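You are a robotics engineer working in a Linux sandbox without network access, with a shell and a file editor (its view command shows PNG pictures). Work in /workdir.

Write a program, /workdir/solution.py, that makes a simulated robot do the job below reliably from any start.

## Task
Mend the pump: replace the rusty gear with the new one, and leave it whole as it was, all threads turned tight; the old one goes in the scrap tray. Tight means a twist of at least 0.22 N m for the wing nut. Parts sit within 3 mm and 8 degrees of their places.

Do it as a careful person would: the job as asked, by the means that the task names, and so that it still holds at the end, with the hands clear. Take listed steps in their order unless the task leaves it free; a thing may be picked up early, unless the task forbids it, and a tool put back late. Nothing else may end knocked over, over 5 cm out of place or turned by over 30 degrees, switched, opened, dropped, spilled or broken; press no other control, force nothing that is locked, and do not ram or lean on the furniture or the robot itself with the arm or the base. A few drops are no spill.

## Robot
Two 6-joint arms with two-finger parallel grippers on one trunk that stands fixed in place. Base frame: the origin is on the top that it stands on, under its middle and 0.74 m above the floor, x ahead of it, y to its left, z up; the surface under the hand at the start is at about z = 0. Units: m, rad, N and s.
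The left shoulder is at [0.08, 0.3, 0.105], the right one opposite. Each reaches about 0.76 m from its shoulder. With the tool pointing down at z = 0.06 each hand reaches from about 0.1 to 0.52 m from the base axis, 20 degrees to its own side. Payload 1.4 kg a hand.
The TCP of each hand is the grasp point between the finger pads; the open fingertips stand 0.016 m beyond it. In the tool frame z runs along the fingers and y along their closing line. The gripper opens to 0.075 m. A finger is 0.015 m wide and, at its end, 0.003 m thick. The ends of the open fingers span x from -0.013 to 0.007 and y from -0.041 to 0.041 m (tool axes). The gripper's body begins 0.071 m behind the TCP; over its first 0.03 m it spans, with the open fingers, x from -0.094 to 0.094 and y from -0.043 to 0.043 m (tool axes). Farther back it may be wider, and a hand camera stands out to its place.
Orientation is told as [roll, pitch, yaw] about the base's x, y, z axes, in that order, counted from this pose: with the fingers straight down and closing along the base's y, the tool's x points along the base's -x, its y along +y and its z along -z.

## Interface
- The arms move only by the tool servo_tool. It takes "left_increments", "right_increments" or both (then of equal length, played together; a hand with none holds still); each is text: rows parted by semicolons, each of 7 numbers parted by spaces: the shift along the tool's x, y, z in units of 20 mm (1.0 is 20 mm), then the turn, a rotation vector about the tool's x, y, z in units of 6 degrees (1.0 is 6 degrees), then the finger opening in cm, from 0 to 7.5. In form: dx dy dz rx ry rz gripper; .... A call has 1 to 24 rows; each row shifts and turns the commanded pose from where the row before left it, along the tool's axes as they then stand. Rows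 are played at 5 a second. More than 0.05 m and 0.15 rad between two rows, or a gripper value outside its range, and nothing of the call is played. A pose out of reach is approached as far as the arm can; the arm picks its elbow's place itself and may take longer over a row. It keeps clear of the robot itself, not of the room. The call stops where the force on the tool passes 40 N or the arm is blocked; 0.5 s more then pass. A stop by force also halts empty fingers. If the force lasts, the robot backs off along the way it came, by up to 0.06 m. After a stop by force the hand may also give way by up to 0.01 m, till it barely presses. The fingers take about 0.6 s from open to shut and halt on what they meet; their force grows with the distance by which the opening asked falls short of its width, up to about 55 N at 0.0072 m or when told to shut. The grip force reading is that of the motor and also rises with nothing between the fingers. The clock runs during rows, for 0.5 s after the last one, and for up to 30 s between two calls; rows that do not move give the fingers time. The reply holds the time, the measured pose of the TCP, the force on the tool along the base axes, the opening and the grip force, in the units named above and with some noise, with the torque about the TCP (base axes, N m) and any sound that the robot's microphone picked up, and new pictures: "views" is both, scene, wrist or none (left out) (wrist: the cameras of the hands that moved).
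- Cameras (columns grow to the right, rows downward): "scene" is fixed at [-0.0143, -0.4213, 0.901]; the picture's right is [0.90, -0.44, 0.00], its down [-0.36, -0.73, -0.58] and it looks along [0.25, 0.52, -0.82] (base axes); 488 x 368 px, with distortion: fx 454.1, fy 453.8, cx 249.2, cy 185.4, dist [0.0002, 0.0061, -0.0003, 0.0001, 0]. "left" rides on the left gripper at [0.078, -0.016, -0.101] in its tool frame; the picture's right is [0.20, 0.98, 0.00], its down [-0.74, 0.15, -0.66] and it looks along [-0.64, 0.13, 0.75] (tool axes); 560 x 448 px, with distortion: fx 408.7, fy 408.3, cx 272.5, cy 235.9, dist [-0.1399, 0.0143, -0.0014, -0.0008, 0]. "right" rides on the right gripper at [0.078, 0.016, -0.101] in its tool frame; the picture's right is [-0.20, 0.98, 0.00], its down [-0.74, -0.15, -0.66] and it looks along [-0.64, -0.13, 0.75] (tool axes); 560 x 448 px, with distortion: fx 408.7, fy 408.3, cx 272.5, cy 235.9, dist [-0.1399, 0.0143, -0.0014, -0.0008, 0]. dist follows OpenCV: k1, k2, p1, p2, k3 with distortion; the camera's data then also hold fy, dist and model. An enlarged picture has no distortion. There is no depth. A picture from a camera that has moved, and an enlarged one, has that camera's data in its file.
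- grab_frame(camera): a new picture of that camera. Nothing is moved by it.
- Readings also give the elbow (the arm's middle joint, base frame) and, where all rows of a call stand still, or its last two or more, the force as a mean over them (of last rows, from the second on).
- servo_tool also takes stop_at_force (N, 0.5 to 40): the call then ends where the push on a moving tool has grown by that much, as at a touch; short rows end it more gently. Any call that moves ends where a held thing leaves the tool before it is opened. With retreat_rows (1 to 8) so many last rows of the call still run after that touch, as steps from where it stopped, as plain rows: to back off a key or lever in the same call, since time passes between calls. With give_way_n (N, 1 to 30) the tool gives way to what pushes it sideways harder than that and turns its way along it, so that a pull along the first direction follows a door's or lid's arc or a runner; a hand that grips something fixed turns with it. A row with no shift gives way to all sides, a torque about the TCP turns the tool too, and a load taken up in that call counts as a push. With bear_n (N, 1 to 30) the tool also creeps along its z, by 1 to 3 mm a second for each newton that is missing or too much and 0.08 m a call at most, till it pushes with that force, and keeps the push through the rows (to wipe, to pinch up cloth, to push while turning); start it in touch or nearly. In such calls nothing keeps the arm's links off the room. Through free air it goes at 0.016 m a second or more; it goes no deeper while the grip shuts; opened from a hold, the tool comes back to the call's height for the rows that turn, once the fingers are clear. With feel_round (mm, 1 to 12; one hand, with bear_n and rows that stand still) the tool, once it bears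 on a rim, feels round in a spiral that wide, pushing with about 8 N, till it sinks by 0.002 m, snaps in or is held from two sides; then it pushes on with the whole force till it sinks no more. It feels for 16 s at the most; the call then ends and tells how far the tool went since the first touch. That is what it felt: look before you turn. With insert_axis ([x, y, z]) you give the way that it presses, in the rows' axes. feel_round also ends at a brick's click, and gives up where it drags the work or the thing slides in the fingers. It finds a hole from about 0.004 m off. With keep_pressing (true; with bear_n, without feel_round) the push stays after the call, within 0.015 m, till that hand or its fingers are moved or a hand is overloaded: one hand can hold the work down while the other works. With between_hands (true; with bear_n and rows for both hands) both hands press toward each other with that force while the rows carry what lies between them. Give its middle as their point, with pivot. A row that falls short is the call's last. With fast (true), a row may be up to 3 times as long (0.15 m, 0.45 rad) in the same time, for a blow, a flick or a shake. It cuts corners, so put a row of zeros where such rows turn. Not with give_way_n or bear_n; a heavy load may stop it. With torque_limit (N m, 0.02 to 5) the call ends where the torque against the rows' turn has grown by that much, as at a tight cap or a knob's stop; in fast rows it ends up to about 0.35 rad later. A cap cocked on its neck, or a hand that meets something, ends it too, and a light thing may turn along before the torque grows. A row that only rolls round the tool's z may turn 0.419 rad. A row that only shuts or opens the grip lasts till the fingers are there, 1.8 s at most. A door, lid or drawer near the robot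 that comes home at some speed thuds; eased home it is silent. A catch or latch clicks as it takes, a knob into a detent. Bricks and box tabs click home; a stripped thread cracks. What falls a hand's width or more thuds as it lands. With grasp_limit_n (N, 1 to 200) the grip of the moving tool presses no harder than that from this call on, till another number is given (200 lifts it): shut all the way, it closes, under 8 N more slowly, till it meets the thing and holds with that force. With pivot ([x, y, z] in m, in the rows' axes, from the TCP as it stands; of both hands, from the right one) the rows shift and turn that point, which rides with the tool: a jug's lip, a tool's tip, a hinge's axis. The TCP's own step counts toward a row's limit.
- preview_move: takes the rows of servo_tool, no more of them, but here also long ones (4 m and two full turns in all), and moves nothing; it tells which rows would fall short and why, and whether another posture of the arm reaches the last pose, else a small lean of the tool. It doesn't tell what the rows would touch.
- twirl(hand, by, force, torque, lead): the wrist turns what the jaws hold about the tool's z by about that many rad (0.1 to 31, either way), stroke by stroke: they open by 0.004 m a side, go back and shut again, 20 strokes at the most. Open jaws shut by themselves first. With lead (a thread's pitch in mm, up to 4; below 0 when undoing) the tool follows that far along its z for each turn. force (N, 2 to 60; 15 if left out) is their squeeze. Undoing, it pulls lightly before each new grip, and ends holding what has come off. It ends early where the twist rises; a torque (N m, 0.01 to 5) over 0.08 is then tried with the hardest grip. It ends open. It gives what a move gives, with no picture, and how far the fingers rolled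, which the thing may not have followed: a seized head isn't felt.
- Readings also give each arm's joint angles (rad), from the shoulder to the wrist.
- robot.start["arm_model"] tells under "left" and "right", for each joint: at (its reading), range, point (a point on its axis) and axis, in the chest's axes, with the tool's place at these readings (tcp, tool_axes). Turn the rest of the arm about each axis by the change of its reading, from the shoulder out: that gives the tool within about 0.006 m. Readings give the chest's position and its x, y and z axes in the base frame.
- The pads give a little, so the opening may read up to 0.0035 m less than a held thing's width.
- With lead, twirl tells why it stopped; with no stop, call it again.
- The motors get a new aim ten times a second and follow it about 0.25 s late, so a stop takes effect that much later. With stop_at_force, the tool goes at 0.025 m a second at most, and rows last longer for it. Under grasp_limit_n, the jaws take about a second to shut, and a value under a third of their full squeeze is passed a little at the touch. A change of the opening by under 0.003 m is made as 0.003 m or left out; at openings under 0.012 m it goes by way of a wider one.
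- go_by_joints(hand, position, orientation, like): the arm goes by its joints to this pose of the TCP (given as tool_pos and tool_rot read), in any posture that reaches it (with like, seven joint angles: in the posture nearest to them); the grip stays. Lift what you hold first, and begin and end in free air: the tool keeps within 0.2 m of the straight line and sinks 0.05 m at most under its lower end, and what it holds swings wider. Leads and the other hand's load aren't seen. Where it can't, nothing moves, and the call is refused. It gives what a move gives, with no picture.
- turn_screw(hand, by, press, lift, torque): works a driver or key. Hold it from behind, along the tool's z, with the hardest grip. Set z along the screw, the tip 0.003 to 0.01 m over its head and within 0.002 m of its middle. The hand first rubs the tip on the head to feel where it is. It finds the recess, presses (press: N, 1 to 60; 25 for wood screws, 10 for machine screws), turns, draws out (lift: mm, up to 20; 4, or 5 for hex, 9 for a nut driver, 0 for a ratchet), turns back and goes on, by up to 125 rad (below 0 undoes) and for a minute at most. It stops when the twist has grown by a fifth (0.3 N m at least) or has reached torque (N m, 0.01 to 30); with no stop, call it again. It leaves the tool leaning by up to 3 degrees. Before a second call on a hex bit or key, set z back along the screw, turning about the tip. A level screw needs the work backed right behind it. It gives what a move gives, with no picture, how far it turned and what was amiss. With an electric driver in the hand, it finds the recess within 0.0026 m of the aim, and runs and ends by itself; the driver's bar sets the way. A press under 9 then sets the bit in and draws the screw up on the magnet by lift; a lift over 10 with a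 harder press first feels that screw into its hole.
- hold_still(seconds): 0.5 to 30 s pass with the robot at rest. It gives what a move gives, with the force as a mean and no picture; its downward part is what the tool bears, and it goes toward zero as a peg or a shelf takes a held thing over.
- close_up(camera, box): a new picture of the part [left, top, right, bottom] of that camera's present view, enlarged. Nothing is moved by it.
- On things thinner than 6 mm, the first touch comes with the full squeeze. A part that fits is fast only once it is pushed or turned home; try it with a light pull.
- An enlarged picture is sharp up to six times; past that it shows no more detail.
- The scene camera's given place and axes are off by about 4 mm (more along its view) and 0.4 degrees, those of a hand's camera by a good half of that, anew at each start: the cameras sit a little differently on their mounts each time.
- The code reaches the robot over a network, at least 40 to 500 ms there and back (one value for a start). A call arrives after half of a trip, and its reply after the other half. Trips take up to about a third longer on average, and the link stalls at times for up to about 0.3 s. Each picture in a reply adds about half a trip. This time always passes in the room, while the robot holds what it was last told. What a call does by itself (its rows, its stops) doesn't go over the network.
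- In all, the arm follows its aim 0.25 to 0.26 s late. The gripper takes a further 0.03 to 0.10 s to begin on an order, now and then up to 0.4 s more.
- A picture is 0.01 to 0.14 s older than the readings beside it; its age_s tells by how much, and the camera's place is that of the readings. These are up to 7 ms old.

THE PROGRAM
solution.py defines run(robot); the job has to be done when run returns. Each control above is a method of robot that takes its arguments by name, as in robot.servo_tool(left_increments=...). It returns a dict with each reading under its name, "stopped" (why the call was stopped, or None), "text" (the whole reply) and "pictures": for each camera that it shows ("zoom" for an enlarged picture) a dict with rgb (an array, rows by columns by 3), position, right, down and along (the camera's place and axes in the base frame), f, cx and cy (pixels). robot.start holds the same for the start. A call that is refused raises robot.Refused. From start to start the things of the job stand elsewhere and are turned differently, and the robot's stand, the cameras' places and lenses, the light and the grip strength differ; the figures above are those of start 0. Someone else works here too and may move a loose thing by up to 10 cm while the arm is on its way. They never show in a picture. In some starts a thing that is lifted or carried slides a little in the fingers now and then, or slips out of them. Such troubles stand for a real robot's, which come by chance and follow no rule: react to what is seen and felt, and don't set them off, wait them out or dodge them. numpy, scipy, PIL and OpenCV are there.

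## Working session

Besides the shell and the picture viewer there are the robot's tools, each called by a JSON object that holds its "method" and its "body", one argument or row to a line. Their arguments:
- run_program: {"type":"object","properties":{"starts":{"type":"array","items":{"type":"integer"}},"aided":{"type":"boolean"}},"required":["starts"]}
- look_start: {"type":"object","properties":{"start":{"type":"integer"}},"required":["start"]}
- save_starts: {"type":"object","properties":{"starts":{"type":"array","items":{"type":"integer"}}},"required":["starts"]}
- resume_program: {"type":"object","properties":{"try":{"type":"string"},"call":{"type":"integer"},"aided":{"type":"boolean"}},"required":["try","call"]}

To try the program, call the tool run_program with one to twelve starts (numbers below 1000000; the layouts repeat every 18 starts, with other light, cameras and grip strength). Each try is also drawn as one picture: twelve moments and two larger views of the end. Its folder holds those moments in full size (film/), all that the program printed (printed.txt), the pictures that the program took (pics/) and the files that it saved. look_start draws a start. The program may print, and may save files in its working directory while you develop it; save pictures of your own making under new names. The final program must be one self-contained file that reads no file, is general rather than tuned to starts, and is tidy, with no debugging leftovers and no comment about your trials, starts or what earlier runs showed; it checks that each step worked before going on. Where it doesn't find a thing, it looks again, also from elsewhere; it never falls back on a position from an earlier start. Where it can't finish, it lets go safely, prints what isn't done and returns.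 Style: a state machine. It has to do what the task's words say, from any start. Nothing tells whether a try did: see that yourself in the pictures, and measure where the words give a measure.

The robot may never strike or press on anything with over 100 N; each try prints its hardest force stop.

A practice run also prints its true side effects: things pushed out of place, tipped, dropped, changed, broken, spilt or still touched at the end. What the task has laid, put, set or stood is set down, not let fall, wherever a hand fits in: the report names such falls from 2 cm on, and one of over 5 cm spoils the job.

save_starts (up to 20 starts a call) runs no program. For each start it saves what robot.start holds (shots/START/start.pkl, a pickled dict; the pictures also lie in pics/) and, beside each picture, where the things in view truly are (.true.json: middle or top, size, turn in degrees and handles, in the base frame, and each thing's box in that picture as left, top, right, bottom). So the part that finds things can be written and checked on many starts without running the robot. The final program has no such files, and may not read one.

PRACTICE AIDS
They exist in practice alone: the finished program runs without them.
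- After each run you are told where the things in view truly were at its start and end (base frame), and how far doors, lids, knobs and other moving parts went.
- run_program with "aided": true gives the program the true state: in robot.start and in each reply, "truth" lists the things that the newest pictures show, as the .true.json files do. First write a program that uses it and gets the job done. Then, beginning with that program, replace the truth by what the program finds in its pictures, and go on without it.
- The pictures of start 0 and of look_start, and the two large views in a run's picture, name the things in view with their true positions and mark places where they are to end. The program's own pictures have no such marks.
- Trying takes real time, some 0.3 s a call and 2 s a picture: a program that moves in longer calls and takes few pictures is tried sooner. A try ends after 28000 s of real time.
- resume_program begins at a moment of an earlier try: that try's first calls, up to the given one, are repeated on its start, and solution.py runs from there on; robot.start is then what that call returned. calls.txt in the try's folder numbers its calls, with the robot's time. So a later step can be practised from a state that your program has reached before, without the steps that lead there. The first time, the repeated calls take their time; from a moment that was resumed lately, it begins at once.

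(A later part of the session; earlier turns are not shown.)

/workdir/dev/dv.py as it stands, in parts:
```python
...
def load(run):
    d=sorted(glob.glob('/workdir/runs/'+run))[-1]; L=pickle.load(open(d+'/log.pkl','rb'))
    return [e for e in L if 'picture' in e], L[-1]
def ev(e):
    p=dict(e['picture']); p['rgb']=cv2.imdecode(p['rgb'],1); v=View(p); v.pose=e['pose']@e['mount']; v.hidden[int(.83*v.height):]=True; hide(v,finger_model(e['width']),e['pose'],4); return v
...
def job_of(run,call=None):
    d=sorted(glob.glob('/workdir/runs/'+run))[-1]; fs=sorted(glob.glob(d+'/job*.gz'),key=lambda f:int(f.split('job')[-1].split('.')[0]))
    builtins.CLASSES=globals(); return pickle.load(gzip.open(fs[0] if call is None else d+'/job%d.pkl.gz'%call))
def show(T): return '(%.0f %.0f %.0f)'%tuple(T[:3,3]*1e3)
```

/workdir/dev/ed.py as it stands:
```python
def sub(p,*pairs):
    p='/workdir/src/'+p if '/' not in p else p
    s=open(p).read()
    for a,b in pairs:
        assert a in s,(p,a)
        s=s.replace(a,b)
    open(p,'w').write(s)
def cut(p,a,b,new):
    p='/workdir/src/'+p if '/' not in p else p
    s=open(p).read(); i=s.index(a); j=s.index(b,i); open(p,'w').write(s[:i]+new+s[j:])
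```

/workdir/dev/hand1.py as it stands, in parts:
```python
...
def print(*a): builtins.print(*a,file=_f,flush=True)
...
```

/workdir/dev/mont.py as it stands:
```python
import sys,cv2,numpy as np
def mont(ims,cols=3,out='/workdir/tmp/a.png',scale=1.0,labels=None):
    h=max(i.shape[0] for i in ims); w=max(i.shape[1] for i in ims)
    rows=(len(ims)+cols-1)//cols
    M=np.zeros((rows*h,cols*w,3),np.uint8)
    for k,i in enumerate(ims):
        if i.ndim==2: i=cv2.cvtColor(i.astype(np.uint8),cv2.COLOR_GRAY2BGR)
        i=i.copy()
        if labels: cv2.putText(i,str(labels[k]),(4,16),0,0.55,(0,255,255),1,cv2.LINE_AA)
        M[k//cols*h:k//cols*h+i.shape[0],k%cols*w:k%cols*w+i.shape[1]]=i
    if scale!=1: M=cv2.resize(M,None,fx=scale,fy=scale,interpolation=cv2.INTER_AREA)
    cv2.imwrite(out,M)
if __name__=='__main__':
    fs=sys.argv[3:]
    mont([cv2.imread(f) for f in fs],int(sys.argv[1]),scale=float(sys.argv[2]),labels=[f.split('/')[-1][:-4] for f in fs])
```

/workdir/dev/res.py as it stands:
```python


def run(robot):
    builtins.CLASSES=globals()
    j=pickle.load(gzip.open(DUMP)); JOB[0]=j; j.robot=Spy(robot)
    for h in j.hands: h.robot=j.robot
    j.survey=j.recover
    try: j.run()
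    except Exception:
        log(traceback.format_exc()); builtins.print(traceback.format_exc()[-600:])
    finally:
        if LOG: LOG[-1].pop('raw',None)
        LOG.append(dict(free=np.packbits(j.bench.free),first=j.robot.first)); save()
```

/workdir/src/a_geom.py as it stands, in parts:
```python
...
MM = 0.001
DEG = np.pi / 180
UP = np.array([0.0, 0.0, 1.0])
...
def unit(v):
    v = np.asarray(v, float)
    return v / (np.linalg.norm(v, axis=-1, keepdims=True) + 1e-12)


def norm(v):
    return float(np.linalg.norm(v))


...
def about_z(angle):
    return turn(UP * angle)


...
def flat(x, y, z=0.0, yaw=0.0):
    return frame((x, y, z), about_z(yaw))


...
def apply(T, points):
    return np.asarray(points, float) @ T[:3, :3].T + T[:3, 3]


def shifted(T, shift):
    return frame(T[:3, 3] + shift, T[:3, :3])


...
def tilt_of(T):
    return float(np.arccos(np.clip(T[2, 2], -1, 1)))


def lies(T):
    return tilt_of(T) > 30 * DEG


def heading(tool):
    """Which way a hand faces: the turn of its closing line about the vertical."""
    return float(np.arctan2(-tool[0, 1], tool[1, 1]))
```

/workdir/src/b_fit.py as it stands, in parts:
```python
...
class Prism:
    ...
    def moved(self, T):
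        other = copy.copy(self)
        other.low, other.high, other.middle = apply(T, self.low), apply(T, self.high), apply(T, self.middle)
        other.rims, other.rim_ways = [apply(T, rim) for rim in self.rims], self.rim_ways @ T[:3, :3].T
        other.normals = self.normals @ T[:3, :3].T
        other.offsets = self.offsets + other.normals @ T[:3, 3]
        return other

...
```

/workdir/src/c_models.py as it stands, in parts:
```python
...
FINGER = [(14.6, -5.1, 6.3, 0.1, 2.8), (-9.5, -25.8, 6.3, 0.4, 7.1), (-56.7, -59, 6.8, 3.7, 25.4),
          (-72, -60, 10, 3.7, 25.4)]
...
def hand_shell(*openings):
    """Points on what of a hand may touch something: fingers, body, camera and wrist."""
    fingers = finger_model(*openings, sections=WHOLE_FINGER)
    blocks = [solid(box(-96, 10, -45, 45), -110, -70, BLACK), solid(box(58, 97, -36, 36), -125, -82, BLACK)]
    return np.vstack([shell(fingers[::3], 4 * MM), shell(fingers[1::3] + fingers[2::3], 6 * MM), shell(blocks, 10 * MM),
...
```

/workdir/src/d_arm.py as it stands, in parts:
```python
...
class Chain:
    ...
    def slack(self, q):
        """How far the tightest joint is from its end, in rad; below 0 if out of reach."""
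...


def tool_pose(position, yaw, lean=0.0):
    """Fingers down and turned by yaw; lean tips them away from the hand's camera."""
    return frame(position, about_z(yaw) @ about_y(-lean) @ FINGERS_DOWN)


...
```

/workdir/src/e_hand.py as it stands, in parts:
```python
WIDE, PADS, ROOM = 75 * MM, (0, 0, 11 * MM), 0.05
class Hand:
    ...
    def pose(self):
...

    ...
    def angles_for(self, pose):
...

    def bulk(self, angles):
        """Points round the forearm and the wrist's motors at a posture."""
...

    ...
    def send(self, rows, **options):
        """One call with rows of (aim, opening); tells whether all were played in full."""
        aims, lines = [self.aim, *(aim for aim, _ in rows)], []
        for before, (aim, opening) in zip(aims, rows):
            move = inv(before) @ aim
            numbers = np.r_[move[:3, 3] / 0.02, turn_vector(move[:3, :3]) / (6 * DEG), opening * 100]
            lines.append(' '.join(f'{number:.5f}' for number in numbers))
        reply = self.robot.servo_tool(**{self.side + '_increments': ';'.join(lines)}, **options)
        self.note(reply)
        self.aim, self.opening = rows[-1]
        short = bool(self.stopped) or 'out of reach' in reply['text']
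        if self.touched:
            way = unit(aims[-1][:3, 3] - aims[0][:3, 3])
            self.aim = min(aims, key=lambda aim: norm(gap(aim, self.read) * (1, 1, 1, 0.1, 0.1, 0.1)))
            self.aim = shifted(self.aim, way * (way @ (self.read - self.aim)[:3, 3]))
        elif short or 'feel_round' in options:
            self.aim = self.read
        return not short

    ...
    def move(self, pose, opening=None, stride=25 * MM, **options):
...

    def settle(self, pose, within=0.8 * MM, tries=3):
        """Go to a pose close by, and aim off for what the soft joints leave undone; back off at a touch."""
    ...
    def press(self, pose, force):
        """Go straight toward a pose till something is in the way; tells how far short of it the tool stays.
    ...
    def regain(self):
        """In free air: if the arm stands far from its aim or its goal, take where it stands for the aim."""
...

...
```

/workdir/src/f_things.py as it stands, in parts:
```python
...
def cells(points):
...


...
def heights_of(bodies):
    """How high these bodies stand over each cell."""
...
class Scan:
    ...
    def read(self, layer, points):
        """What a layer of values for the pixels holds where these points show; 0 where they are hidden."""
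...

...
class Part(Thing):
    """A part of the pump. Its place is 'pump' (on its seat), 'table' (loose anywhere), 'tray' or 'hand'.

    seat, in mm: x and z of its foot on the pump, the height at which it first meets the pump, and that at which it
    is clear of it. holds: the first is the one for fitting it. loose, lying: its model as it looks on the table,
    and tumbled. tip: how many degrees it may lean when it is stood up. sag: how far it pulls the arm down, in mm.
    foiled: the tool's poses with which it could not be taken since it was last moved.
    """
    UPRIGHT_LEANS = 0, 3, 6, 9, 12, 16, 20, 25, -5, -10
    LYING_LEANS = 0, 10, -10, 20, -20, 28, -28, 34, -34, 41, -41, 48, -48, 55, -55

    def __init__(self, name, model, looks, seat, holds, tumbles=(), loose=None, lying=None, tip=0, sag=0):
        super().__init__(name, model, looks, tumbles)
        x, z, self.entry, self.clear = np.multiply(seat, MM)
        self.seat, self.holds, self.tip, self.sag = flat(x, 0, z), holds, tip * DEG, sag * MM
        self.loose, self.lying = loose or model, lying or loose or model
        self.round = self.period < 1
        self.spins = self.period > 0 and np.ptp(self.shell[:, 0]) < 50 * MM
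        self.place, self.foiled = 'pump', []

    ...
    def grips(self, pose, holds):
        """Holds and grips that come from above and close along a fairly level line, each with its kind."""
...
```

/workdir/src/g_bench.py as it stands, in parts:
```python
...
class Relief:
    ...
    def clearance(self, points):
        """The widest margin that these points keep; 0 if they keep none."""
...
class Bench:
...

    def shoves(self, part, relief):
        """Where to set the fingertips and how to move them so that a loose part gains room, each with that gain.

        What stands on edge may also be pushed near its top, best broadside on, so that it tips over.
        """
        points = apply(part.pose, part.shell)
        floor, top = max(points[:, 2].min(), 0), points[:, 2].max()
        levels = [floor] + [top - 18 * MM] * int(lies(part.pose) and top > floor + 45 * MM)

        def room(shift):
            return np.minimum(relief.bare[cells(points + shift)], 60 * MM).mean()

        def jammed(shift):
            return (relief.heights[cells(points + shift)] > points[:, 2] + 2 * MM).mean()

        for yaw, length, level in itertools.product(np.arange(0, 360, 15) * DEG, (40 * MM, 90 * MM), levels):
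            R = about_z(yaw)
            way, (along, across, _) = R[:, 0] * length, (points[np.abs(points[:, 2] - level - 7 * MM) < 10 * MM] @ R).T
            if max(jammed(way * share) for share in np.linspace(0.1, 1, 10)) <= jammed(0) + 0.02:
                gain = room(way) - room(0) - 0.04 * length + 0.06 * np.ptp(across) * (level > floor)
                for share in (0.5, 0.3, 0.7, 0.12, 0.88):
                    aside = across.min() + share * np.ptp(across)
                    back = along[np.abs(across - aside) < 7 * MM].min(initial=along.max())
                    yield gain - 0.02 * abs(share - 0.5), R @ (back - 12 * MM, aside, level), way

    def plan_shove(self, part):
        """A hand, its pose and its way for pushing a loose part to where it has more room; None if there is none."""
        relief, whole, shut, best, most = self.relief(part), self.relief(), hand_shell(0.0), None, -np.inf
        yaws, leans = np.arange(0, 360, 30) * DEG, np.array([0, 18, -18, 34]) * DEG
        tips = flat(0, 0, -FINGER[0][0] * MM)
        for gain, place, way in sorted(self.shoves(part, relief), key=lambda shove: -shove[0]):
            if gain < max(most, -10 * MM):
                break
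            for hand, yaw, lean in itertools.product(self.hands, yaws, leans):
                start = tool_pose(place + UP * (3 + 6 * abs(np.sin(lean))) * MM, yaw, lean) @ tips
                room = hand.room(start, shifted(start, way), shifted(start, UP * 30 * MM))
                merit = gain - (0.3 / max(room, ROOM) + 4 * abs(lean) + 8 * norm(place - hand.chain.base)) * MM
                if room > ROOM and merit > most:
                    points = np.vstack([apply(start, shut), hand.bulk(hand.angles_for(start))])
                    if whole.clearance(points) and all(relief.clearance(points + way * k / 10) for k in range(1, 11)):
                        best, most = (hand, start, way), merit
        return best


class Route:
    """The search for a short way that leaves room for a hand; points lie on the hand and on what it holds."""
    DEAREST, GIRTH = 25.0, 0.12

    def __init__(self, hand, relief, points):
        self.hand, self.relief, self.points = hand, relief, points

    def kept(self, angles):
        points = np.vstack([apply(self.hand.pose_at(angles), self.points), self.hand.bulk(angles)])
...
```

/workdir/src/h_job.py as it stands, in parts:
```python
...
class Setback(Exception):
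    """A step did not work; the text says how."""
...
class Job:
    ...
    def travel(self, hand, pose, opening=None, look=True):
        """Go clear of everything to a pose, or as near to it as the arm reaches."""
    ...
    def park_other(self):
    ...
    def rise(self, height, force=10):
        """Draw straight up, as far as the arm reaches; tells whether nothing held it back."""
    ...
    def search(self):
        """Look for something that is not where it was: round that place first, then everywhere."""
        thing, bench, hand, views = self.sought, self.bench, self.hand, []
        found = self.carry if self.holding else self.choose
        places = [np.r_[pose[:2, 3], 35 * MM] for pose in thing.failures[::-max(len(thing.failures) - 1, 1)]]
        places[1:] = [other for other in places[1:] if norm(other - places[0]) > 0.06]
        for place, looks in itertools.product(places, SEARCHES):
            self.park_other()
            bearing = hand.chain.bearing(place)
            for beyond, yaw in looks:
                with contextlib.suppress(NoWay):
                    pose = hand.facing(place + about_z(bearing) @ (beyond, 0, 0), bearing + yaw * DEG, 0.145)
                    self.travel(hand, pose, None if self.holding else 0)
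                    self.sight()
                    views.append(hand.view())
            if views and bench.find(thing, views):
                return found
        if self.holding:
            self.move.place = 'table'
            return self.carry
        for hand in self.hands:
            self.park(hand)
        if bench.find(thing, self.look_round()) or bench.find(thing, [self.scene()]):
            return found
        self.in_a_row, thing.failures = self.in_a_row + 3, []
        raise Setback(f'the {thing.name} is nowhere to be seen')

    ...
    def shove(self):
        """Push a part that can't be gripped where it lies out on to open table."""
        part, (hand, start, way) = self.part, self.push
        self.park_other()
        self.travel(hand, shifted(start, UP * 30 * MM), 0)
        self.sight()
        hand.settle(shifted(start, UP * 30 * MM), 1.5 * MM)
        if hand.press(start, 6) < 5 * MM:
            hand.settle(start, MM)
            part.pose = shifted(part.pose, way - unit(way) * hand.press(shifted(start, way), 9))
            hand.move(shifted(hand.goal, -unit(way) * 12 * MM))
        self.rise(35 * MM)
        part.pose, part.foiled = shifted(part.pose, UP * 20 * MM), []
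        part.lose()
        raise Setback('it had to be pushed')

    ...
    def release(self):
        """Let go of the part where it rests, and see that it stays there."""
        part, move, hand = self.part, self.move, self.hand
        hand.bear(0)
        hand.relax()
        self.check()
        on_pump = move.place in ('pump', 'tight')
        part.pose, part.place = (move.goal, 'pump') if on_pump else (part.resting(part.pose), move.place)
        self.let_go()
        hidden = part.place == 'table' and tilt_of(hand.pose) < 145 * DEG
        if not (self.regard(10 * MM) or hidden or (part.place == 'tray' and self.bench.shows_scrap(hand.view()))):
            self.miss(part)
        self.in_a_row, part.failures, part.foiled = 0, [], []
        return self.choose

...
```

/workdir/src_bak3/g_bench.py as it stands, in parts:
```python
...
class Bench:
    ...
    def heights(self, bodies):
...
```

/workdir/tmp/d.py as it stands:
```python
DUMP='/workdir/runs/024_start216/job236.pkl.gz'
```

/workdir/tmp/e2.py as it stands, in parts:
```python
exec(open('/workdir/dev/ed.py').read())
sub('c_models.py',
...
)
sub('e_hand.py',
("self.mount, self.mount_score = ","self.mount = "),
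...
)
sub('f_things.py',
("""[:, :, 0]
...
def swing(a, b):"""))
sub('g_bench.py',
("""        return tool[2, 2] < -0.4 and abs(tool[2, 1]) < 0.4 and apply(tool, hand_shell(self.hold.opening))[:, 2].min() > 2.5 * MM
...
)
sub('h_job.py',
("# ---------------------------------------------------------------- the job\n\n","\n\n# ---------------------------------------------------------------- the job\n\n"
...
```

```bash
cd /workdir; export OMP_NUM_THREADS=1; cat > tmp/e3.py <<'EOF'
exec(open('/workdir/dev/ed.py').read())
sub('g_bench.py',
('''        for gain, place, way in sorted(self.shoves(part, relief), key=lambda shove: -shove[0]):
            if gain < max(most, -10 * MM):
                break
''','''        for gain, place, way in sorted(self.shoves(part, relief), key=lambda shove: -shove[0]):
            if gain < max(most, -10 * MM):
                break
            if any(norm((place - other)[:2]) < 20 * MM for other in part.barred):
                continue
'''))
sub('f_things.py',
("    foiled: the tool's poses with which it could not be taken since it was last moved.\n",
 "    foiled, barred: the tool's poses with which it could not be taken, and the places from which it could not be\n    pushed, since it was last moved.\n"),
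("self.place, self.foiled = 'pump', []","self.place, self.foiled, self.barred = 'pump', [], []"))
sub('h_job.py',
('''        self.park_other()
        self.travel(hand, shifted(start, UP * 30 * MM), 0)
''','''        part.barred.append(apply(start, PADS))
        self.park_other()
        self.travel(hand, shifted(start, UP * 30 * MM), 0)
'''),
('''        if hand.press(start, 6) < 5 * MM:
            hand.settle(start, MM)
            part.pose = shifted(part.pose, way - unit(way) * hand.press(shifted(start, way), 9))
            hand.move(shifted(hand.goal, -unit(way) * 12 * MM))
        self.rise(35 * MM)
''','''        if hand.press(start, 6) > 5 * MM:
            hand.regain()
            self.rise(25 * MM)
            raise Setback('the fingers do not get behind it')
        hand.settle(start, MM)
        pushed = norm(way) - hand.press(shifted(start, way), 9)
        hand.move(shifted(hand.goal, -unit(way) * 12 * MM))
        self.rise(35 * MM)
'''),
('''        part.pose, part.foiled = shifted(part.pose, UP * 20 * MM), []
''','''        part.pose = shifted(part.pose, unit(way) * pushed + UP * 20 * MM)
        if pushed > 20 * MM:
            part.foiled, part.barred = [], []
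'''),
("self.in_a_row, part.failures, part.foiled = 0, [], []","self.in_a_row, part.failures, part.foiled, part.barred = 0, [], [], []"))
EOF
python3 tmp/e3.py
sed -i 's/^    j.survey=j.recover/    j.survey=j.recover\n    for p in j.bench.parts: p.__dict__.setdefault("barred",[])/' dev/res.py
cat > tmp/p9.py <<'EOF'
exec(open('/workdir/dev/dv.py').read())
for run,call in (('024_start216',241),('024_start216',245)):
    j=job_of(run,call); B=j.bench; j.part.barred=[]
    for k in range(4):
        t=time.time(); r=B.plan_shove(j.part); print(r and (r[0].side,show(r[1]),heading(r[1])/DEG,tilt_of(r[1])/DEG,r[2]),time.time()-t)
        if r: j.part.barred.append(apply(r[1],PADS))
EOF
python3 tmp/p9.py;  ./dev/mk.sh dev/res.py tmp/d.py
```

```text
('left', '(152 234 57)', -30.00000000000003, 180.0, array([-0.02  , -0.0346,  0.    ])) 2.512727737426758
('left', '(11 173 58)', 180.0, 162.0, array([ 0.0283, -0.0283,  0.    ])) 3.2005555629730225
('left', '(-3 155 58)', 180.0, 162.0, array([0.04, 0.  , 0.  ])) 5.407307386398315
('left', '(164 217 57)', -59.99999999999999, 180.0, array([-0.0386, -0.0104,  0.    ])) 5.961063623428345
('left', '(157 228 52)', -59.99999999999999, 180.0, array([-0.0779, -0.045 ,  0.    ])) 2.8758437633514404
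('left', '(9 173 53)', 180.0, 162.0, array([ 0.0283, -0.0283,  0.    ])) 3.6717112064361572
('left', '(1 154 52)', 180.0, 180.0, array([0.04, 0.  , 0.  ])) 5.437103986740112
None 7.585555553436279
```

{"method": "resume_program", "body": {
  "try": "024_start216",
  "call": 236
}}

```text
start 216: the program ran to its end; ended at 875 s after 42 calls; force stops 0; side effects: none; picture: runs/026_start216/film.png
truly, at the start (base frame, m): drive gear middle [0.24, 0.135, 0.058], turned -90.0 degrees; new gear middle [0.066, -0.141, 0.033], turned -76.0 degrees; wear plate middle [0.24, 0.12, 0.059], turned -90.0 degrees; pump cover middle [0.24, 0.12, 0.077], turned -90.0 degrees; thick washer middle [0.24, 0.182, 0.089], turned -90.0 degrees; thick washer middle [0.24, 0.058, 0.089], turned -90.0 degrees; wing nut middle [0.24, 0.182, 0.104], turned -90.0 degrees; wing nut middle [0.24, 0.058, 0.104], turned -90.0 degrees; scrap top [0.377, -0.161, 0.004], turned -117.0 degrees; pump leaflet middle [0.447, 0.208, 0.133], turned -81.0 degrees; scrap tray middle [0.377, -0.161, 0.018], turned -117.0 degrees; gear block middle [0.16, -0.145, 0.013], turned -90.0 degrees; wiper roll middle [0.54, 0.62, 0.095], turned -90.0 degrees
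truly, at the end (base frame, m): drive gear middle [0.24, 0.135, 0.058], turned -90.0 degrees; new gear middle [0.24, 0.105, 0.05], turned -143.0 degrees; wear plate middle [0.154, 0.148, 0.01], turned -83.0 degrees; pump cover middle [0.243, 0.441, 0.014], turned 38.0 degrees; thick washer middle [0.138, 0.129, 0.004], turned -161.0 degrees; thick washer middle [0.144, -0.016, 0.004], turned -106.0 degrees; wing nut middle [0.282, 0.301, 0.01], turned 87.0 degrees; wing nut middle [0.084, 0.08, 0.008], turned -13.0 degrees; rusty gear middle [0.375, -0.166, 0.037], turned -141.0 degrees; scrap top [0.377, -0.16, 0.004], turned -117.0 degrees; gear block middle [0.16, -0.145, 0.013], turned -90.0 degrees; pump leaflet middle [0.447, 0.208, 0.133], turned -81.0 degrees; scrap tray middle [0.377, -0.16, 0.018], turned -117.0 degrees
wear plate: it had to be pushed
wing nut: the wing nut is not where it was
wear plate: no hand can move it
wear plate: no hand can move it
wear plate: no hand can move it
wear plate: no hand can move it
wear plate: no hand can move it
wear plate: no hand can move it
wear plate: no hand can move it
wear plate: no hand can move it
wear plate: no hand can move it
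wear plate: no hand can move it
Not done: bring the wear plate to the pump, bring the cover to the pump, bring the washer to the pump, bring the washer to the pump, bring the wing nut to the pump, bring the wing nut to the pump.
```

```bash
cd /workdir; export OMP_NUM_THREADS=1; sed -n 13,75p runs/026_start216/log.txt | cut -c1-190; cat > tmp/v9.py <<'EOF'
exec(open('/workdir/dev/dv.py').read())
E,_=load('026_start216')
print([(e['call'],e['state']) for e in E])
es=[E[i] for i in (3,4,5,7,9,11)]
ims=[ev(e).rgb[:,:,::-1] for e in es[:6]]
cv2.imwrite('tmp/a.png',np.vstack([np.hstack(ims[:3]),np.hstack(ims[3:6])]))
EOF
python3 tmp/v9.py; ls runs/026_start216
```

```text
CHOOSE wear plate pump 
SHOVE wear plate  
 #6 l t701 n13 [180.5 31.1 50.6] y-119.9 t17.9 lag[0.3 2.0 1.4] F[-0.9 3.6 0.0] Tz-0.01 w0.0/0  
    sight True 0.56/316 [2.1 -0.4 -1.7 0.0 0.0 0.1]
 #7 l t702 n1 [180.5 28.2 48.6] y-119.7 t17.9 lag[0.9 -0.5 -0.3] F[-0.3 1.0 0.0] Tz-0.02 w0.0/0  
 #8 l t706 n13 [179.9 27.7 20.4] y-120.0 t18.0 lag[0.4 -1.0 1.3] F[-0.4 0.4 1.7] Tz0.00 w0.0/0 {'stop': 6.0} 
 #9 l t706 n1 [179.3 28.7 18.4] y-120.0 t18.1 lag[-0.4 -0.0 -0.5] F[1.3 -0.6 1.2] Tz-0.04 w0.0/0  
 #10 l t710 n16 [172.9 62.6 16.5] y-120.0 t17.8 lag[3.7 -4.8 -2.5] F[0.9 -3.8 1.5] Tz-0.01 w0.0/0 {'stop': 9.0} 
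 #11 l t711 n1 [173.5 56.0 17.7] y-120.2 t18.4 lag[1.3 0.3 -1.4] F[0.4 2.9 0.6] Tz0.00 w0.0/0  
 #12 l t715 n15 [172.7 56.2 51.2] y-120.2 t18.5 lag[0.7 0.4 -3.1] F[0.6 0.5 -1.1] Tz-0.05 w0.0/0 {'stop': 10.0} 
WEIGH wear plate   it had to be pushed
RECOVER wear plate  
CHOOSE wear plate  
SEARCH wear plate  
 #13 l t720 n18 [104.5 223.1 157.4] y-59.6 t20.5 lag[-1.1 -0.6 -1.8] F[0.5 -0.1 1.5] Tz-0.07 w0.0/0  
    sight True 0.60/700 [-0.7 -0.0 1.2 -0.3 -0.2 0.1]
 #14 l t724 n14 [112.4 154.6 176.4] y1.4 t13.0 lag[0.1 0.9 -2.7] F[-0.6 1.4 -1.3] Tz-0.03 w0.0/0  
    sight True 0.61/700 [0.1 0.2 -0.0 -0.1 0.0 -0.1]
 #15 l t729 n19 [163.6 185.5 177.8] y-118.9 t12.0 lag[-1.5 0.1 -1.8] F[-0.1 1.0 -2.6] Tz0.06 w0.0/0  
    sight True 0.51/700 [-0.2 0.0 -1.0 0.1 -0.1 0.1]
    seek wear plate [148.5 145.7 5.9] y97.2 t12.6 T13 2.7s
CHOOSE wear plate  
APPROACH wing nut table 
 #16 l t738 n23 [195.3 387.1 177.3] y26.4 t7.9 lag[-3.6 1.3 -2.3] F[1.8 1.0 1.2] Tz-0.02 w0.0/0  
 #18 r t747 n32 [141.5 14.2 100.9] y91.2 t0.2 lag[-0.0 -1.0 -1.1] F[-1.3 -3.2 -1.5] Tz-0.01 w47.7/48  
    spot wing nut 0.04/142 [-4.9 19.2 0.0 0.0 -0.0 12.0]
WEIGH wing nut table  the wing nut is not where it was
RECOVER wing nut table 
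 #19 r t748 n2 [141.5 14.3 100.9] y91.2 t0.2 lag[-0.0 -0.9 -1.1] F[-0.7 -2.5 -0.7] Tz-0.01 w47.7/48  
 #20 r t750 n4 [142.0 14.8 124.9] y91.3 t0.0 lag[0.5 -0.3 -2.1] F[-0.1 -2.8 -1.5] Tz-0.04 w47.7/48  
CHOOSE wing nut table 
SEARCH wing nut table 
 #21 r t753 n7 [131.5 -3.3 174.6] y77.5 t2.8 lag[0.6 0.4 -3.3] F[0.1 -0.6 -2.6] Tz0.00 w0.0/0  
    sight True 0.61/628 [-0.4 -1.0 -0.0 -0.2 0.2 -0.2]
 #22 r t756 n10 [164.6 7.2 176.7] y137.2 t3.0 lag[-0.6 0.0 -2.3] F[0.5 -0.7 -0.3] Tz0.01 w0.0/0  
    sight True 0.53/700 [1.6 -0.5 -0.5 -0.1 -0.2 -0.2]
    seek wing nut [78.4 68.1 8.0] y168.6 t90.0 T90 6.0s
CHOOSE wing nut table 
WEIGH wear plate   no hand can move it
RECOVER wear plate  
CHOOSE wear plate  
WEIGH wear plate   no hand can move it
RECOVER wear plate  
CHOOSE wear plate  
SEARCH wear plate  
 #23 r t771 n10 [136.8 85.9 169.7] y80.1 t9.9 lag[0.6 -0.3 -2.1] F[-1.1 -5.4 -2.5] Tz-0.03 w0.0/0  
    sight True 0.59/700 [-0.4 -1.4 0.2 -0.1 0.0 -0.1]
 #24 r t774 n10 [169.4 100.3 174.7] y139.4 t9.1 lag[-0.5 -0.5 -1.0] F[0.0 -1.2 -1.0] Tz0.00 w0.0/0  
    sight True 0.49/529 [0.7 0.2 -1.1 -0.1 -0.1 0.1]
 #26 r t782 n28 [111.6 109.9 172.3] y19.3 t10.1 lag[0.9 0.4 -3.5] F[0.1 2.6 1.0] Tz0.01 w0.0/0  
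    sight True 0.60/700 [-0.3 -0.7 -0.5 -0.1 0.3 -0.1]
    seek wear plate [150.4 147.5 0.0] y-82.9 t0.0 T0 3.3s
CHOOSE wear plate  
WEIGH wear plate   no hand can move it
RECOVER wear plate  
CHOOSE wear plate  
WEIGH wear plate   no hand can move it
RECOVER wear plate  
CHOOSE wear plate  
SEARCH wear plate  
 #28 r t796 n25 [138.2 88.2 169.0] y78.9 t9.9 lag[-0.2 0.0 -2.9] F[0.8 4.0 1.4] Tz-0.01 w0.0/0  
    sight True 0.59/700 [-1.4 -0.3 0.1 -0.0 0.2 0.2]
 #29 r t800 n10 [171.4 99.5 172.5] y139.4 t9.9 lag[-0.3 -0.2 -2.5] F[0.1 -0.4 -1.2] Tz-0.04 w0.0/0  
[(3, 'search'), (4, 'search'), (5, 'search'), (6, 'shove'), (13, 'search'), (14, 'search'), (15, 'search'), (18, 'approach'), (21, 'search'), (22, 'search'), (23, 'search'), (24, 'search'), (26, 'search'), (28, 'search'), (29, 'search'), (31, 'search'), (32, 'search'), (33, 'search'), (35, 'search'), (37, 'search'), (38, 'search'), (40, 'search')]
calls.txt
film
film.png
job12.pkl.gz
job18.pkl.gz
job22.pkl.gz
job26.pkl.gz
job31.pkl.gz
job35.pkl.gz
job40.pkl.gz
log.pkl
log.txt
pics
printed.txt
solution.py
```

View /workdir/tmp/a.png

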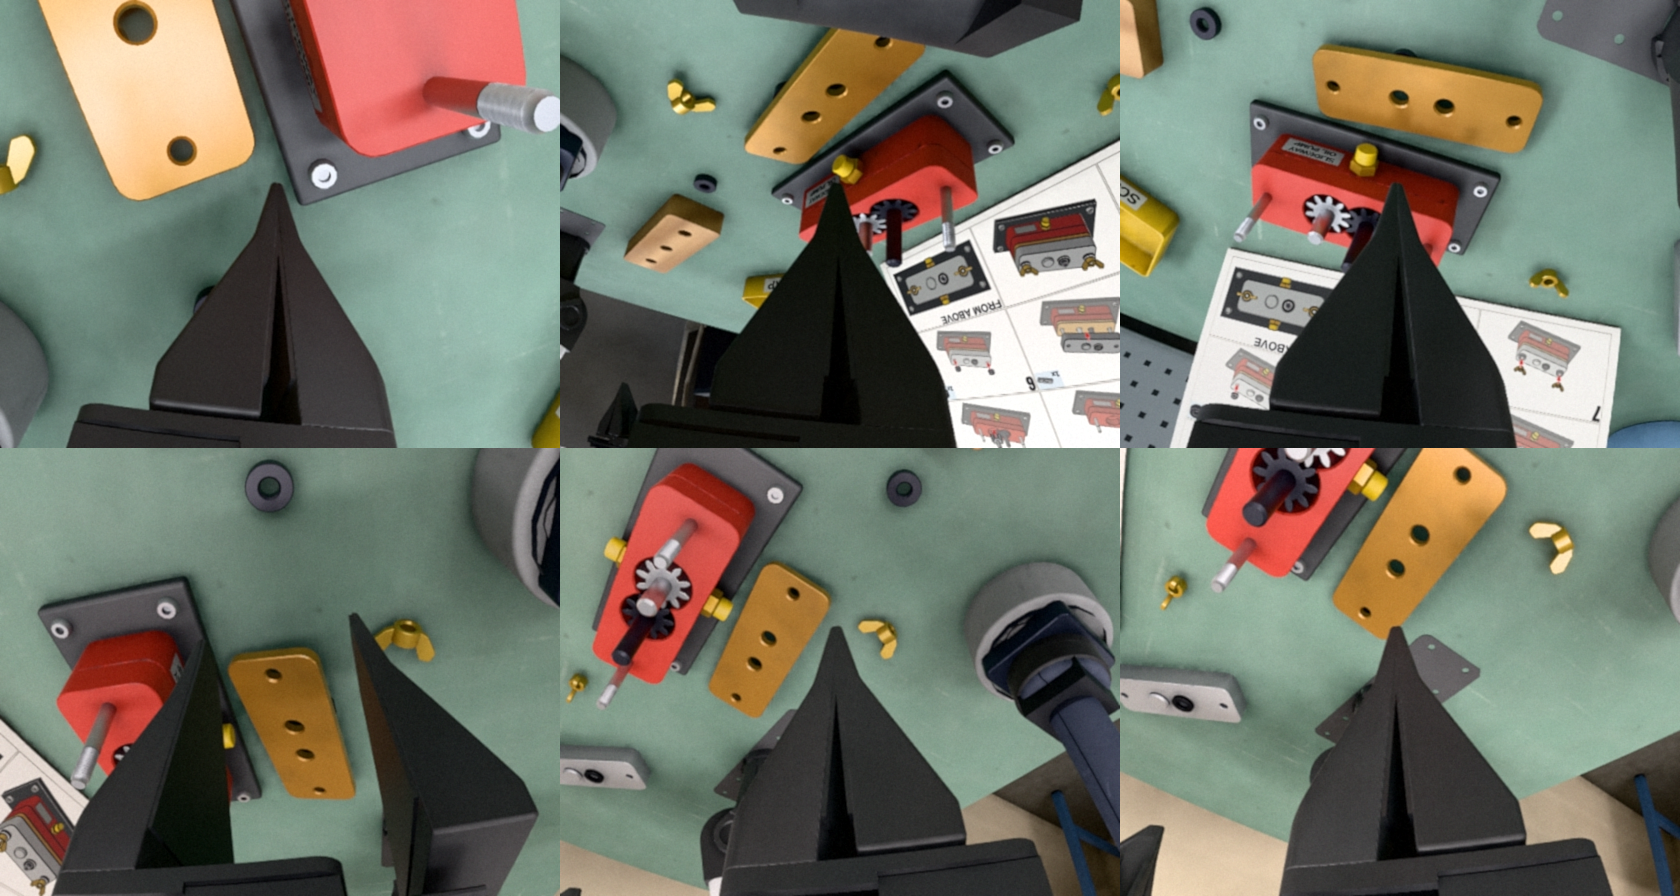

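```bash
cd /workdir; export OMP_NUM_THREADS=1; cat > tmp/p9.py <<'EOF'
exec(open('/workdir/dev/dv.py').read())
for call in (22,26):
    j=job_of('026_start216',call); B=j.bench; p=part=B.plate
    print(show(p.pose),tilt_of(p.pose)/DEG,[(q.name,show(q.pose)) for q in B.parts], p.barred)
    R=B.relief(p)
    for h in B.hands:
        n=collections.Counter()
        for kind,hold,grip in p.grips(p.pose,p.holds):
            T=p.pose@grip; a=h.angles_for(T); k=int(hold.place[0,3]*1e3)
            if h.chain.slack(a)<ROOM: n[k,'reach']+=1; continue
            pts=apply(T,hand_shell(hold.thickness+7*MM,hold.opening)); pts[:,2]+=max(-apply(p.pose,p.shell)[:,2].min(),0)
            if not R.clearance(pts):
                bad=pts[pts[:,2]<=R.levels[cells(pts)][:,0]]
                n[k,'hand']+=1
                if len(bad)<25: print('   ',h.side,k,kind[1:],len(bad),(bad.mean(0)*1e3).round())
                continue
            if not R.clearance(h.bulk(a)): n[k,'bulk']+=1; continue
            n[k,'ok']+=1
        print(h.side,dict(n))
    relief, whole, shut = B.relief(part), B.relief(), hand_shell(0.0)
    yaws, leans = np.arange(0, 360, 30) * DEG, np.array([0, 18, -18, 34]) * DEG
    tips = flat(0, 0, -FINGER[0][0] * MM)
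    for gain, place, way in sorted(B.shoves(part, relief), key=lambda shove: -shove[0])[:25 if call==26 else 0]:
        n=collections.Counter()
        for hand, yaw, lean in itertools.product(B.hands, yaws, leans):
            start = tool_pose(place + UP * (3 + 6 * abs(np.sin(lean))) * MM, yaw, lean) @ tips
            room = hand.room(start, shifted(start, way), shifted(start, UP * 30 * MM)); points=apply(start,shut)
            n['reach' if room<=ROOM else 'start' if not whole.clearance(points) else 'way' if not all(relief.clearance(points + way * share) for share in np.linspace(0.1, 1, 10)) else 'OK']+=1
        print('%.1f'%(gain*1e3),place.round(3),'%.0f %.0f'%(np.arctan2(way[1],way[0])/DEG,norm(way)*1e3),dict(n))
    H=whole.heights; im=np.clip(H/.14*255,0,255).astype(np.uint8)[::-1,::-1]; im=cv2.applyColorMap(im,cv2.COLORMAP_JET)
    cv2.imwrite('tmp/a.png',cv2.resize(im[160:340,100:340],None,fx=4,fy=4,interpolation=0))
EOF
python3 tmp/p9.py
```

```text
Traceback (most recent call last):
  File "/workdir/tmp/p9.py", line 3, in <module>
    j=job_of('026_start216',call); B=j.bench; p=part=B.plate
  File "<string>", line 76, in job_of
AttributeError: 'Job' object has no attribute 'g'
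```

View /workdir/tmp/a.png

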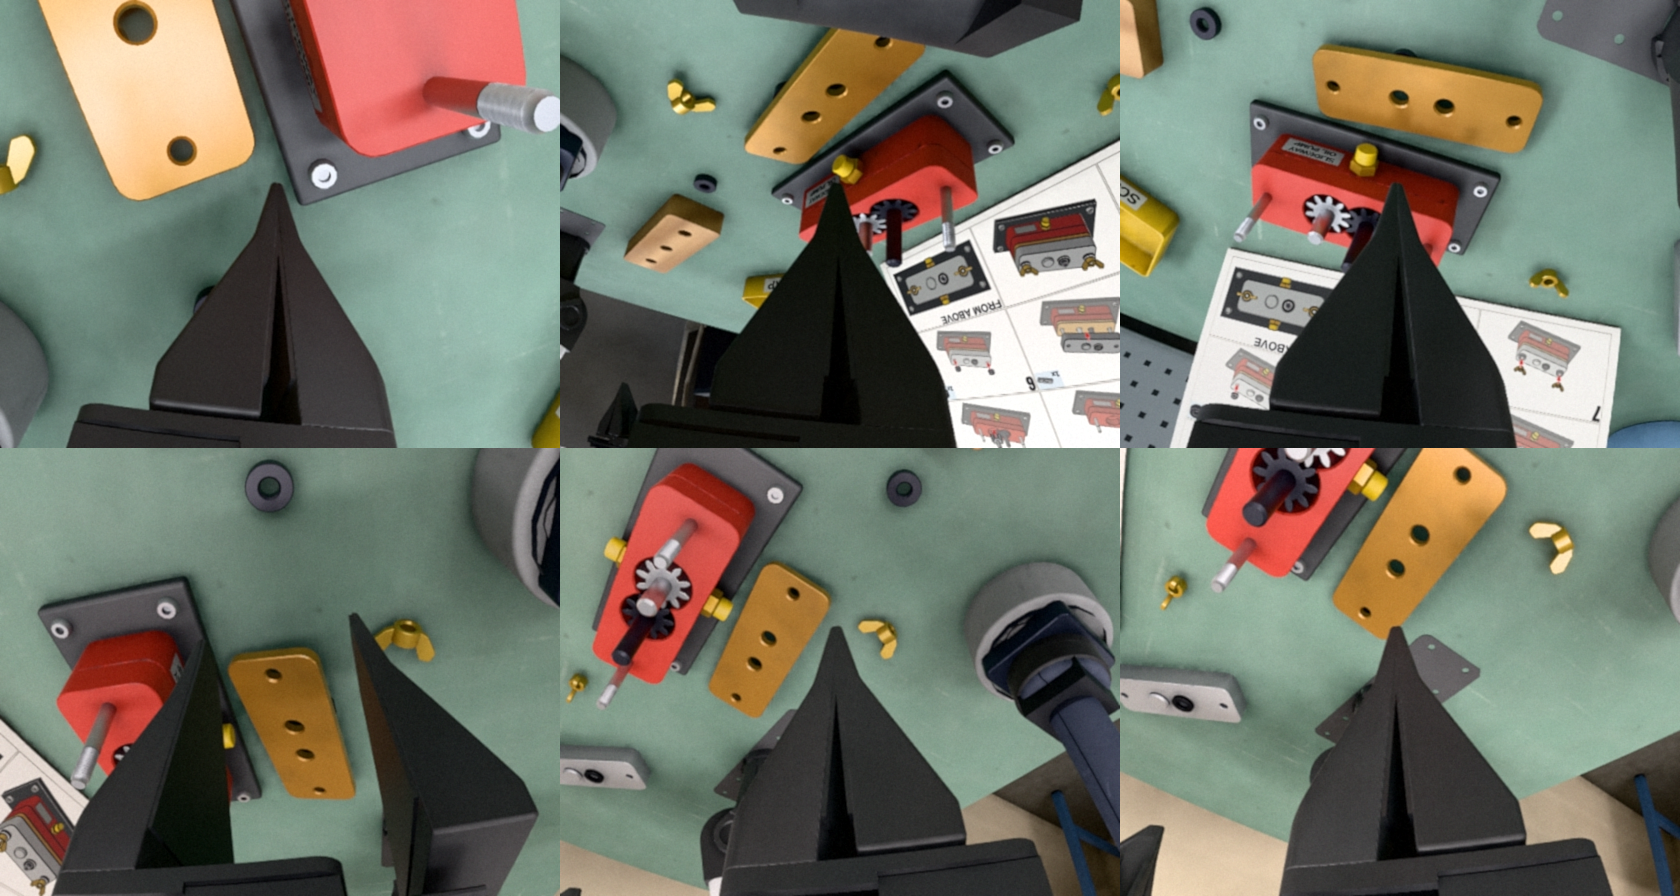

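```bash
cd /workdir; export OMP_NUM_THREADS=1; sed -i 's/j.survey=j.recover/Job.survey=Job.recover/' dev/res.py; echo "Job.g=None" >> dev/dv.py; python3 tmp/p9.py
```

```text
(149 146 6) 12.555631493450592 [('rusty gear', '(369 -171 0)'), ('new gear', '(237 103 17)'), ('wear plate', '(149 146 6)'), ('cover', '(239 440 0)'), ('washer', '(140 101 0)'), ('washer', '(140 -20 0)'), ('wing nut', '(279 299 0)'), ('wing nut', '(78 68 8)')] []
right {(0, 'reach'): 26, (0, 'hand'): 14, (-25, 'reach'): 15, (-25, 'hand'): 5, (25, 'reach'): 12, (25, 'hand'): 8, (-50, 'reach'): 17, (-50, 'hand'): 3, (50, 'reach'): 11, (50, 'hand'): 9}
left {(0, 'hand'): 20, (0, 'reach'): 20, (-25, 'hand'): 10, (-25, 'reach'): 10, (25, 'hand'): 10, (25, 'reach'): 10, (-50, 'hand'): 11, (-50, 'reach'): 9, (50, 'hand'): 10, (50, 'reach'): 10}
(150 147 0) 1.4787793334710982e-06 [('rusty gear', '(369 -171 0)'), ('new gear', '(237 103 17)'), ('wear plate', '(150 147 0)'), ('cover', '(239 440 0)'), ('washer', '(140 101 0)'), ('washer', '(140 -20 0)'), ('wing nut', '(279 299 0)'), ('wing nut', '(78 68 8)')] []
    right 0 (16, np.float64(3.141592653589793)) 24 [ 92. 213. 100.]
    right 0 (20, np.float64(3.141592653589793)) 8 [102. 198.  94.]
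    right 0 (25, np.float64(3.141592653589793)) 3 [209. 125.  55.]
right {(0, 'reach'): 24, (0, 'hand'): 16, (-25, 'reach'): 14, (-25, 'hand'): 6, (25, 'reach'): 11, (25, 'hand'): 9, (-50, 'reach'): 15, (-50, 'hand'): 5, (50, 'reach'): 10, (50, 'hand'): 10}
left {(0, 'hand'): 20, (0, 'reach'): 20, (-25, 'hand'): 10, (-25, 'reach'): 10, (25, 'hand'): 10, (25, 'reach'): 10, (-50, 'hand'): 10, (-50, 'reach'): 10, (50, 'hand'): 10, (50, 'reach'): 10}
-1.0 [0.189 0.169 0.   ] -150 40 {'reach': 50, 'start': 46}
-1.9 [0.188 0.185 0.   ] -135 40 {'reach': 49, 'start': 47}
-3.2 [0.183 0.204 0.   ] -120 40 {'reach': 55, 'start': 41}
-5.0 [0.192 0.136 0.   ] -150 40 {'start': 52, 'reach': 44}
-5.0 [0.185 0.203 0.   ] -150 40 {'reach': 55, 'start': 41}
-5.9 [0.191 0.148 0.   ] -135 40 {'start': 50, 'reach': 46}
-5.9 [0.182 0.22  0.   ] -135 40 {'reach': 60, 'start': 32, 'way': 4}
-7.2 [0.187 0.161 0.   ] -120 40 {'start': 48, 'reach': 48}
-7.2 [0.171 0.233 0.   ] -120 40 {'reach': 62, 'start': 34}
-8.6 [0.176 0.23  0.   ] -150 40 {'reach': 62, 'start': 34}
-8.6 [0.196 0.107 0.   ] -150 40 {'start': 56, 'reach': 40}
-9.5 [0.161 0.235 0.   ] -135 40 {'reach': 64, 'start': 32}
-9.5 [0.195 0.115 0.   ] -135 40 {'start': 57, 'reach': 39}
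-10.8 [0.146 0.236 0.   ] -120 40 {'reach': 64, 'start': 32}
-10.8 [0.194 0.126 0.   ] -120 40 {'start': 55, 'reach': 41}
```

View /workdir/tmp/a.png

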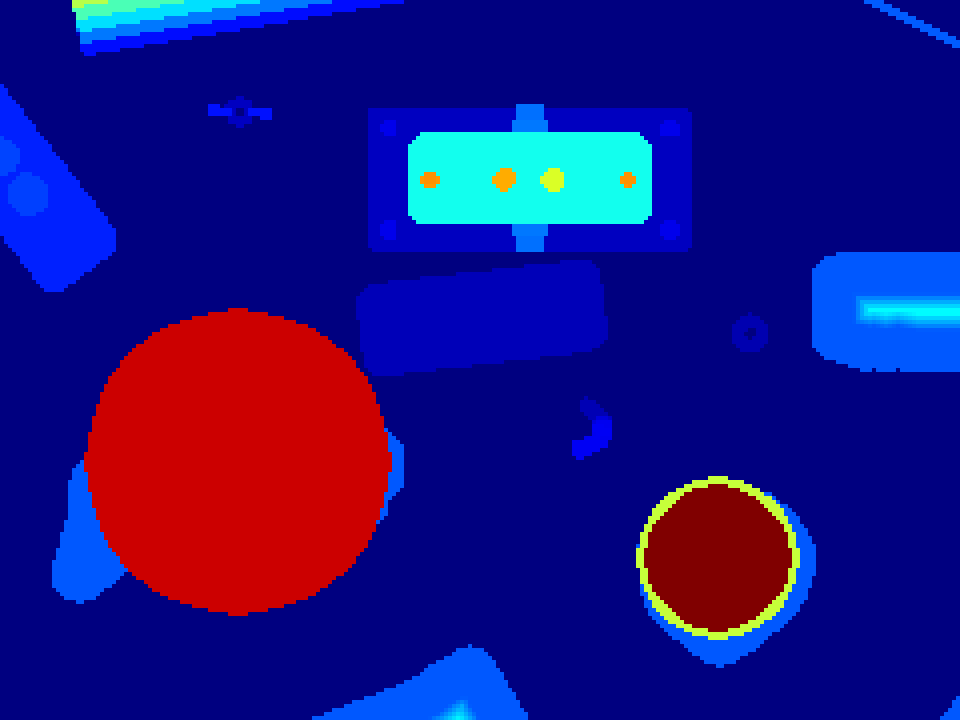

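```bash
cd /workdir; export OMP_NUM_THREADS=1; cat > tmp/e3.py <<'EOF'
exec(open('/workdir/dev/ed.py').read())
cut('g_bench.py','    def shoves(self','class Route','''    def shoves(self, part, relief):
        """Ways to give a loose part more room: the gain, where the fingertips go, their way, and whether they drag.

        What stands on edge may be pushed near its top, so that it tips over; what is flat may be dragged by its top.
        """
        points, middle = apply(part.pose, part.shell), apply(part.pose, part.middle)
        floor, top = max(points[:, 2].min(), 0), points[:, 2].max()
        levels = [floor] + [top - 18 * MM] * int(lies(part.pose) and top > floor + 45 * MM)
        handles = apply(part.pose, [hold.place[:3, 3] for hold in part.holds]) * (1, 1, 0)
        handles[:, 2] = heights_of([(part.model, part.pose)])[cells(handles)]

        def room(shift):
            return np.minimum(relief.bare[cells(points + shift)], 60 * MM).mean()

        def jammed(shift):
            return (relief.heights[cells(points + shift)] > points[:, 2] + 2 * MM).mean()

        for yaw, length in itertools.product(np.arange(0, 360, 15) * DEG, (40 * MM, 90 * MM)):
            R = about_z(yaw)
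            way = R[:, 0] * length
            if max(jammed(way * share) for share in np.linspace(0.1, 1, 10)) > jammed(0) + 0.02:
                continue
            gain = room(way) - room(0) - 0.04 * length
            for level, share in itertools.product(levels, (0.5, 0.3, 0.7, 0.12, 0.88)):
                along, across, _ = (points[np.abs(points[:, 2] - level - 7 * MM) < 10 * MM] @ R).T
                aside = across.min() + share * np.ptp(across)
                back = along[np.abs(across - aside) < 7 * MM].min(initial=along.max())
                knack = 0.06 * np.ptp(across) * (level > floor) - 0.02 * abs(share - 0.5)
                yield gain + knack, R @ (back - 12 * MM, aside, level), way, False
            for handle in handles if not part.spins and abs(part.pose[2, 2]) > 0.8 else ():
                yield gain + 0.1 * (handle - middle) @ R[:, 0] - 8 * MM, handle, way, True

    def plan_shove(self, part):
        """A hand, its pose, its way and whether it drags, for giving a loose part more room; None if there is none."""
        relief, whole, shut, best, most = self.relief(part), self.relief(), hand_shell(0.0), None, -15 * MM
        yaws, leans = np.arange(0, 360, 30) * DEG, np.array([0, 18, -18, 34]) * DEG
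        tips = flat(0, 0, -FINGER[0][0] * MM)
        for gain, place, way, drags in sorted(self.shoves(part, relief), key=lambda shove: -shove[0]):
            if gain < most or any(norm((place - other)[:2]) < 20 * MM for other in part.barred):
                continue
            for hand, yaw, lean in itertools.product(self.hands, yaws, leans):
                start = tool_pose(place + UP * (3 + 6 * abs(np.sin(lean))) * MM, yaw, lean) @ tips
                room = hand.room(start, shifted(start, way), shifted(start, UP * 30 * MM))
                merit = gain - (0.3 / max(room, ROOM) + 4 * abs(lean) + 8 * norm(place - hand.chain.base)) * MM
                if room > ROOM and merit > most:
                    points = np.vstack([apply(start, shut), hand.bulk(hand.angles_for(start))])
                    if whole.clearance(points) and all(relief.clearance(points + way * k / 10) for k in range(1, 11)):
                        best, most = (hand, start, way, drags), merit
        return best


''')
sub('h_job.py',
('''        """Push a part that can't be gripped where it lies out on to open table."""
        part, (hand, start, way) = self.part, self.push
''','''        """Push or drag a part that can't be gripped where it lies out on to open table."""
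        part, (hand, start, way, drags) = self.part, self.push
'''),
('''        if hand.press(start, 6) > 5 * MM:
            hand.regain()
            self.rise(25 * MM)
            raise Setback('the fingers do not get behind it')
        hand.settle(start, MM)
        pushed = norm(way) - hand.press(shifted(start, way), 9)
        hand.move(shifted(hand.goal, -unit(way) * 12 * MM))
        self.rise(35 * MM)
        part.pose = shifted(part.pose, unit(way) * pushed + UP * 20 * MM)
        if pushed > 20 * MM:
            part.foiled, part.barred = [], []
''','''        if hand.press(shifted(start, -UP * 10 * MM * drags), 6) > (5 + 17 * drags) * MM:
            hand.regain()
            self.rise(25 * MM)
            raise Setback('the fingers do not get at it')
        if drags:
            hand.grip(None, 4, bear_n=15)
            hand.move(shifted(hand.goal, way), stride=4 * MM, bear_n=15)
        else:
            hand.settle(start, MM)
            hand.press(shifted(start, way), 9)
        gone = (hand.pose - start)[:3, 3] * (1, 1, 0)
        if not drags:
            hand.move(shifted(hand.goal, -unit(way) * 12 * MM))
        self.rise(35 * MM)
        part.pose = shifted(part.pose, gone + UP * 20 * MM)
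        if norm(gone) > 20 * MM:
            part.foiled, part.barred = [], []
'''))
sub('e_hand.py',("elif short or 'feel_round' in options:","elif short or 'bear_n' in options:"))
EOF
python3 tmp/e3.py
cat > tmp/p9.py <<'EOF'
exec(open('/workdir/dev/dv.py').read())
for run,call in (('024_start216',241),('026_start216',22),('026_start216',26),('023_start203',414)):
    j=job_of(run,call); B=j.bench; p=B.plate if '216' in run else j.part; p.barred=[]
    for k in range(2):
        t=time.time(); r=B.plan_shove(p); print(r and (r[0].side,show(r[1]),heading(r[1])/DEG,tilt_of(r[1])/DEG,r[2:]),time.time()-t)
        if r: p.barred.append(apply(r[1],PADS))
EOF
python3 tmp/p9.py;  ./dev/mk.sh dev/res.py tmp/d.py
```

```text
('left', '(152 234 57)', -30.00000000000003, 180.0, (array([-0.02  , -0.0346,  0.    ]), False)) 2.438218593597412
('left', '(11 173 58)', 180.0, 162.0, (array([ 0.0283, -0.0283,  0.    ]), False)) 2.818934917449951
('left', '(156 96 38)', -59.99999999999999, 180.0, (array([-0.0283, -0.0283,  0.    ]), True)) 1.5036981105804443
('left', '(153 121 38)', -120.00000000000001, 180.0, (array([-0.0386, -0.0104,  0.    ]), True)) 1.6519851684570312
('left', '(157 98 26)', -90.00000000000001, 180.0, (array([-0.0283, -0.0283,  0.    ]), True)) 0.7347548007965088
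('left', '(153 123 26)', -120.00000000000001, 180.0, (array([-0.0346, -0.02  ,  0.    ]), True)) 0.8150877952575684
('left', '(328 178 18)', -0.0, 180.0, (array([-0.0779,  0.045 ,  0.    ]), False)) 0.6266782283782959
('left', '(286 187 19)', -90.00000000000001, 146.0, (array([0.02  , 0.0346, 0.    ]), False)) 1.3472812175750732
```

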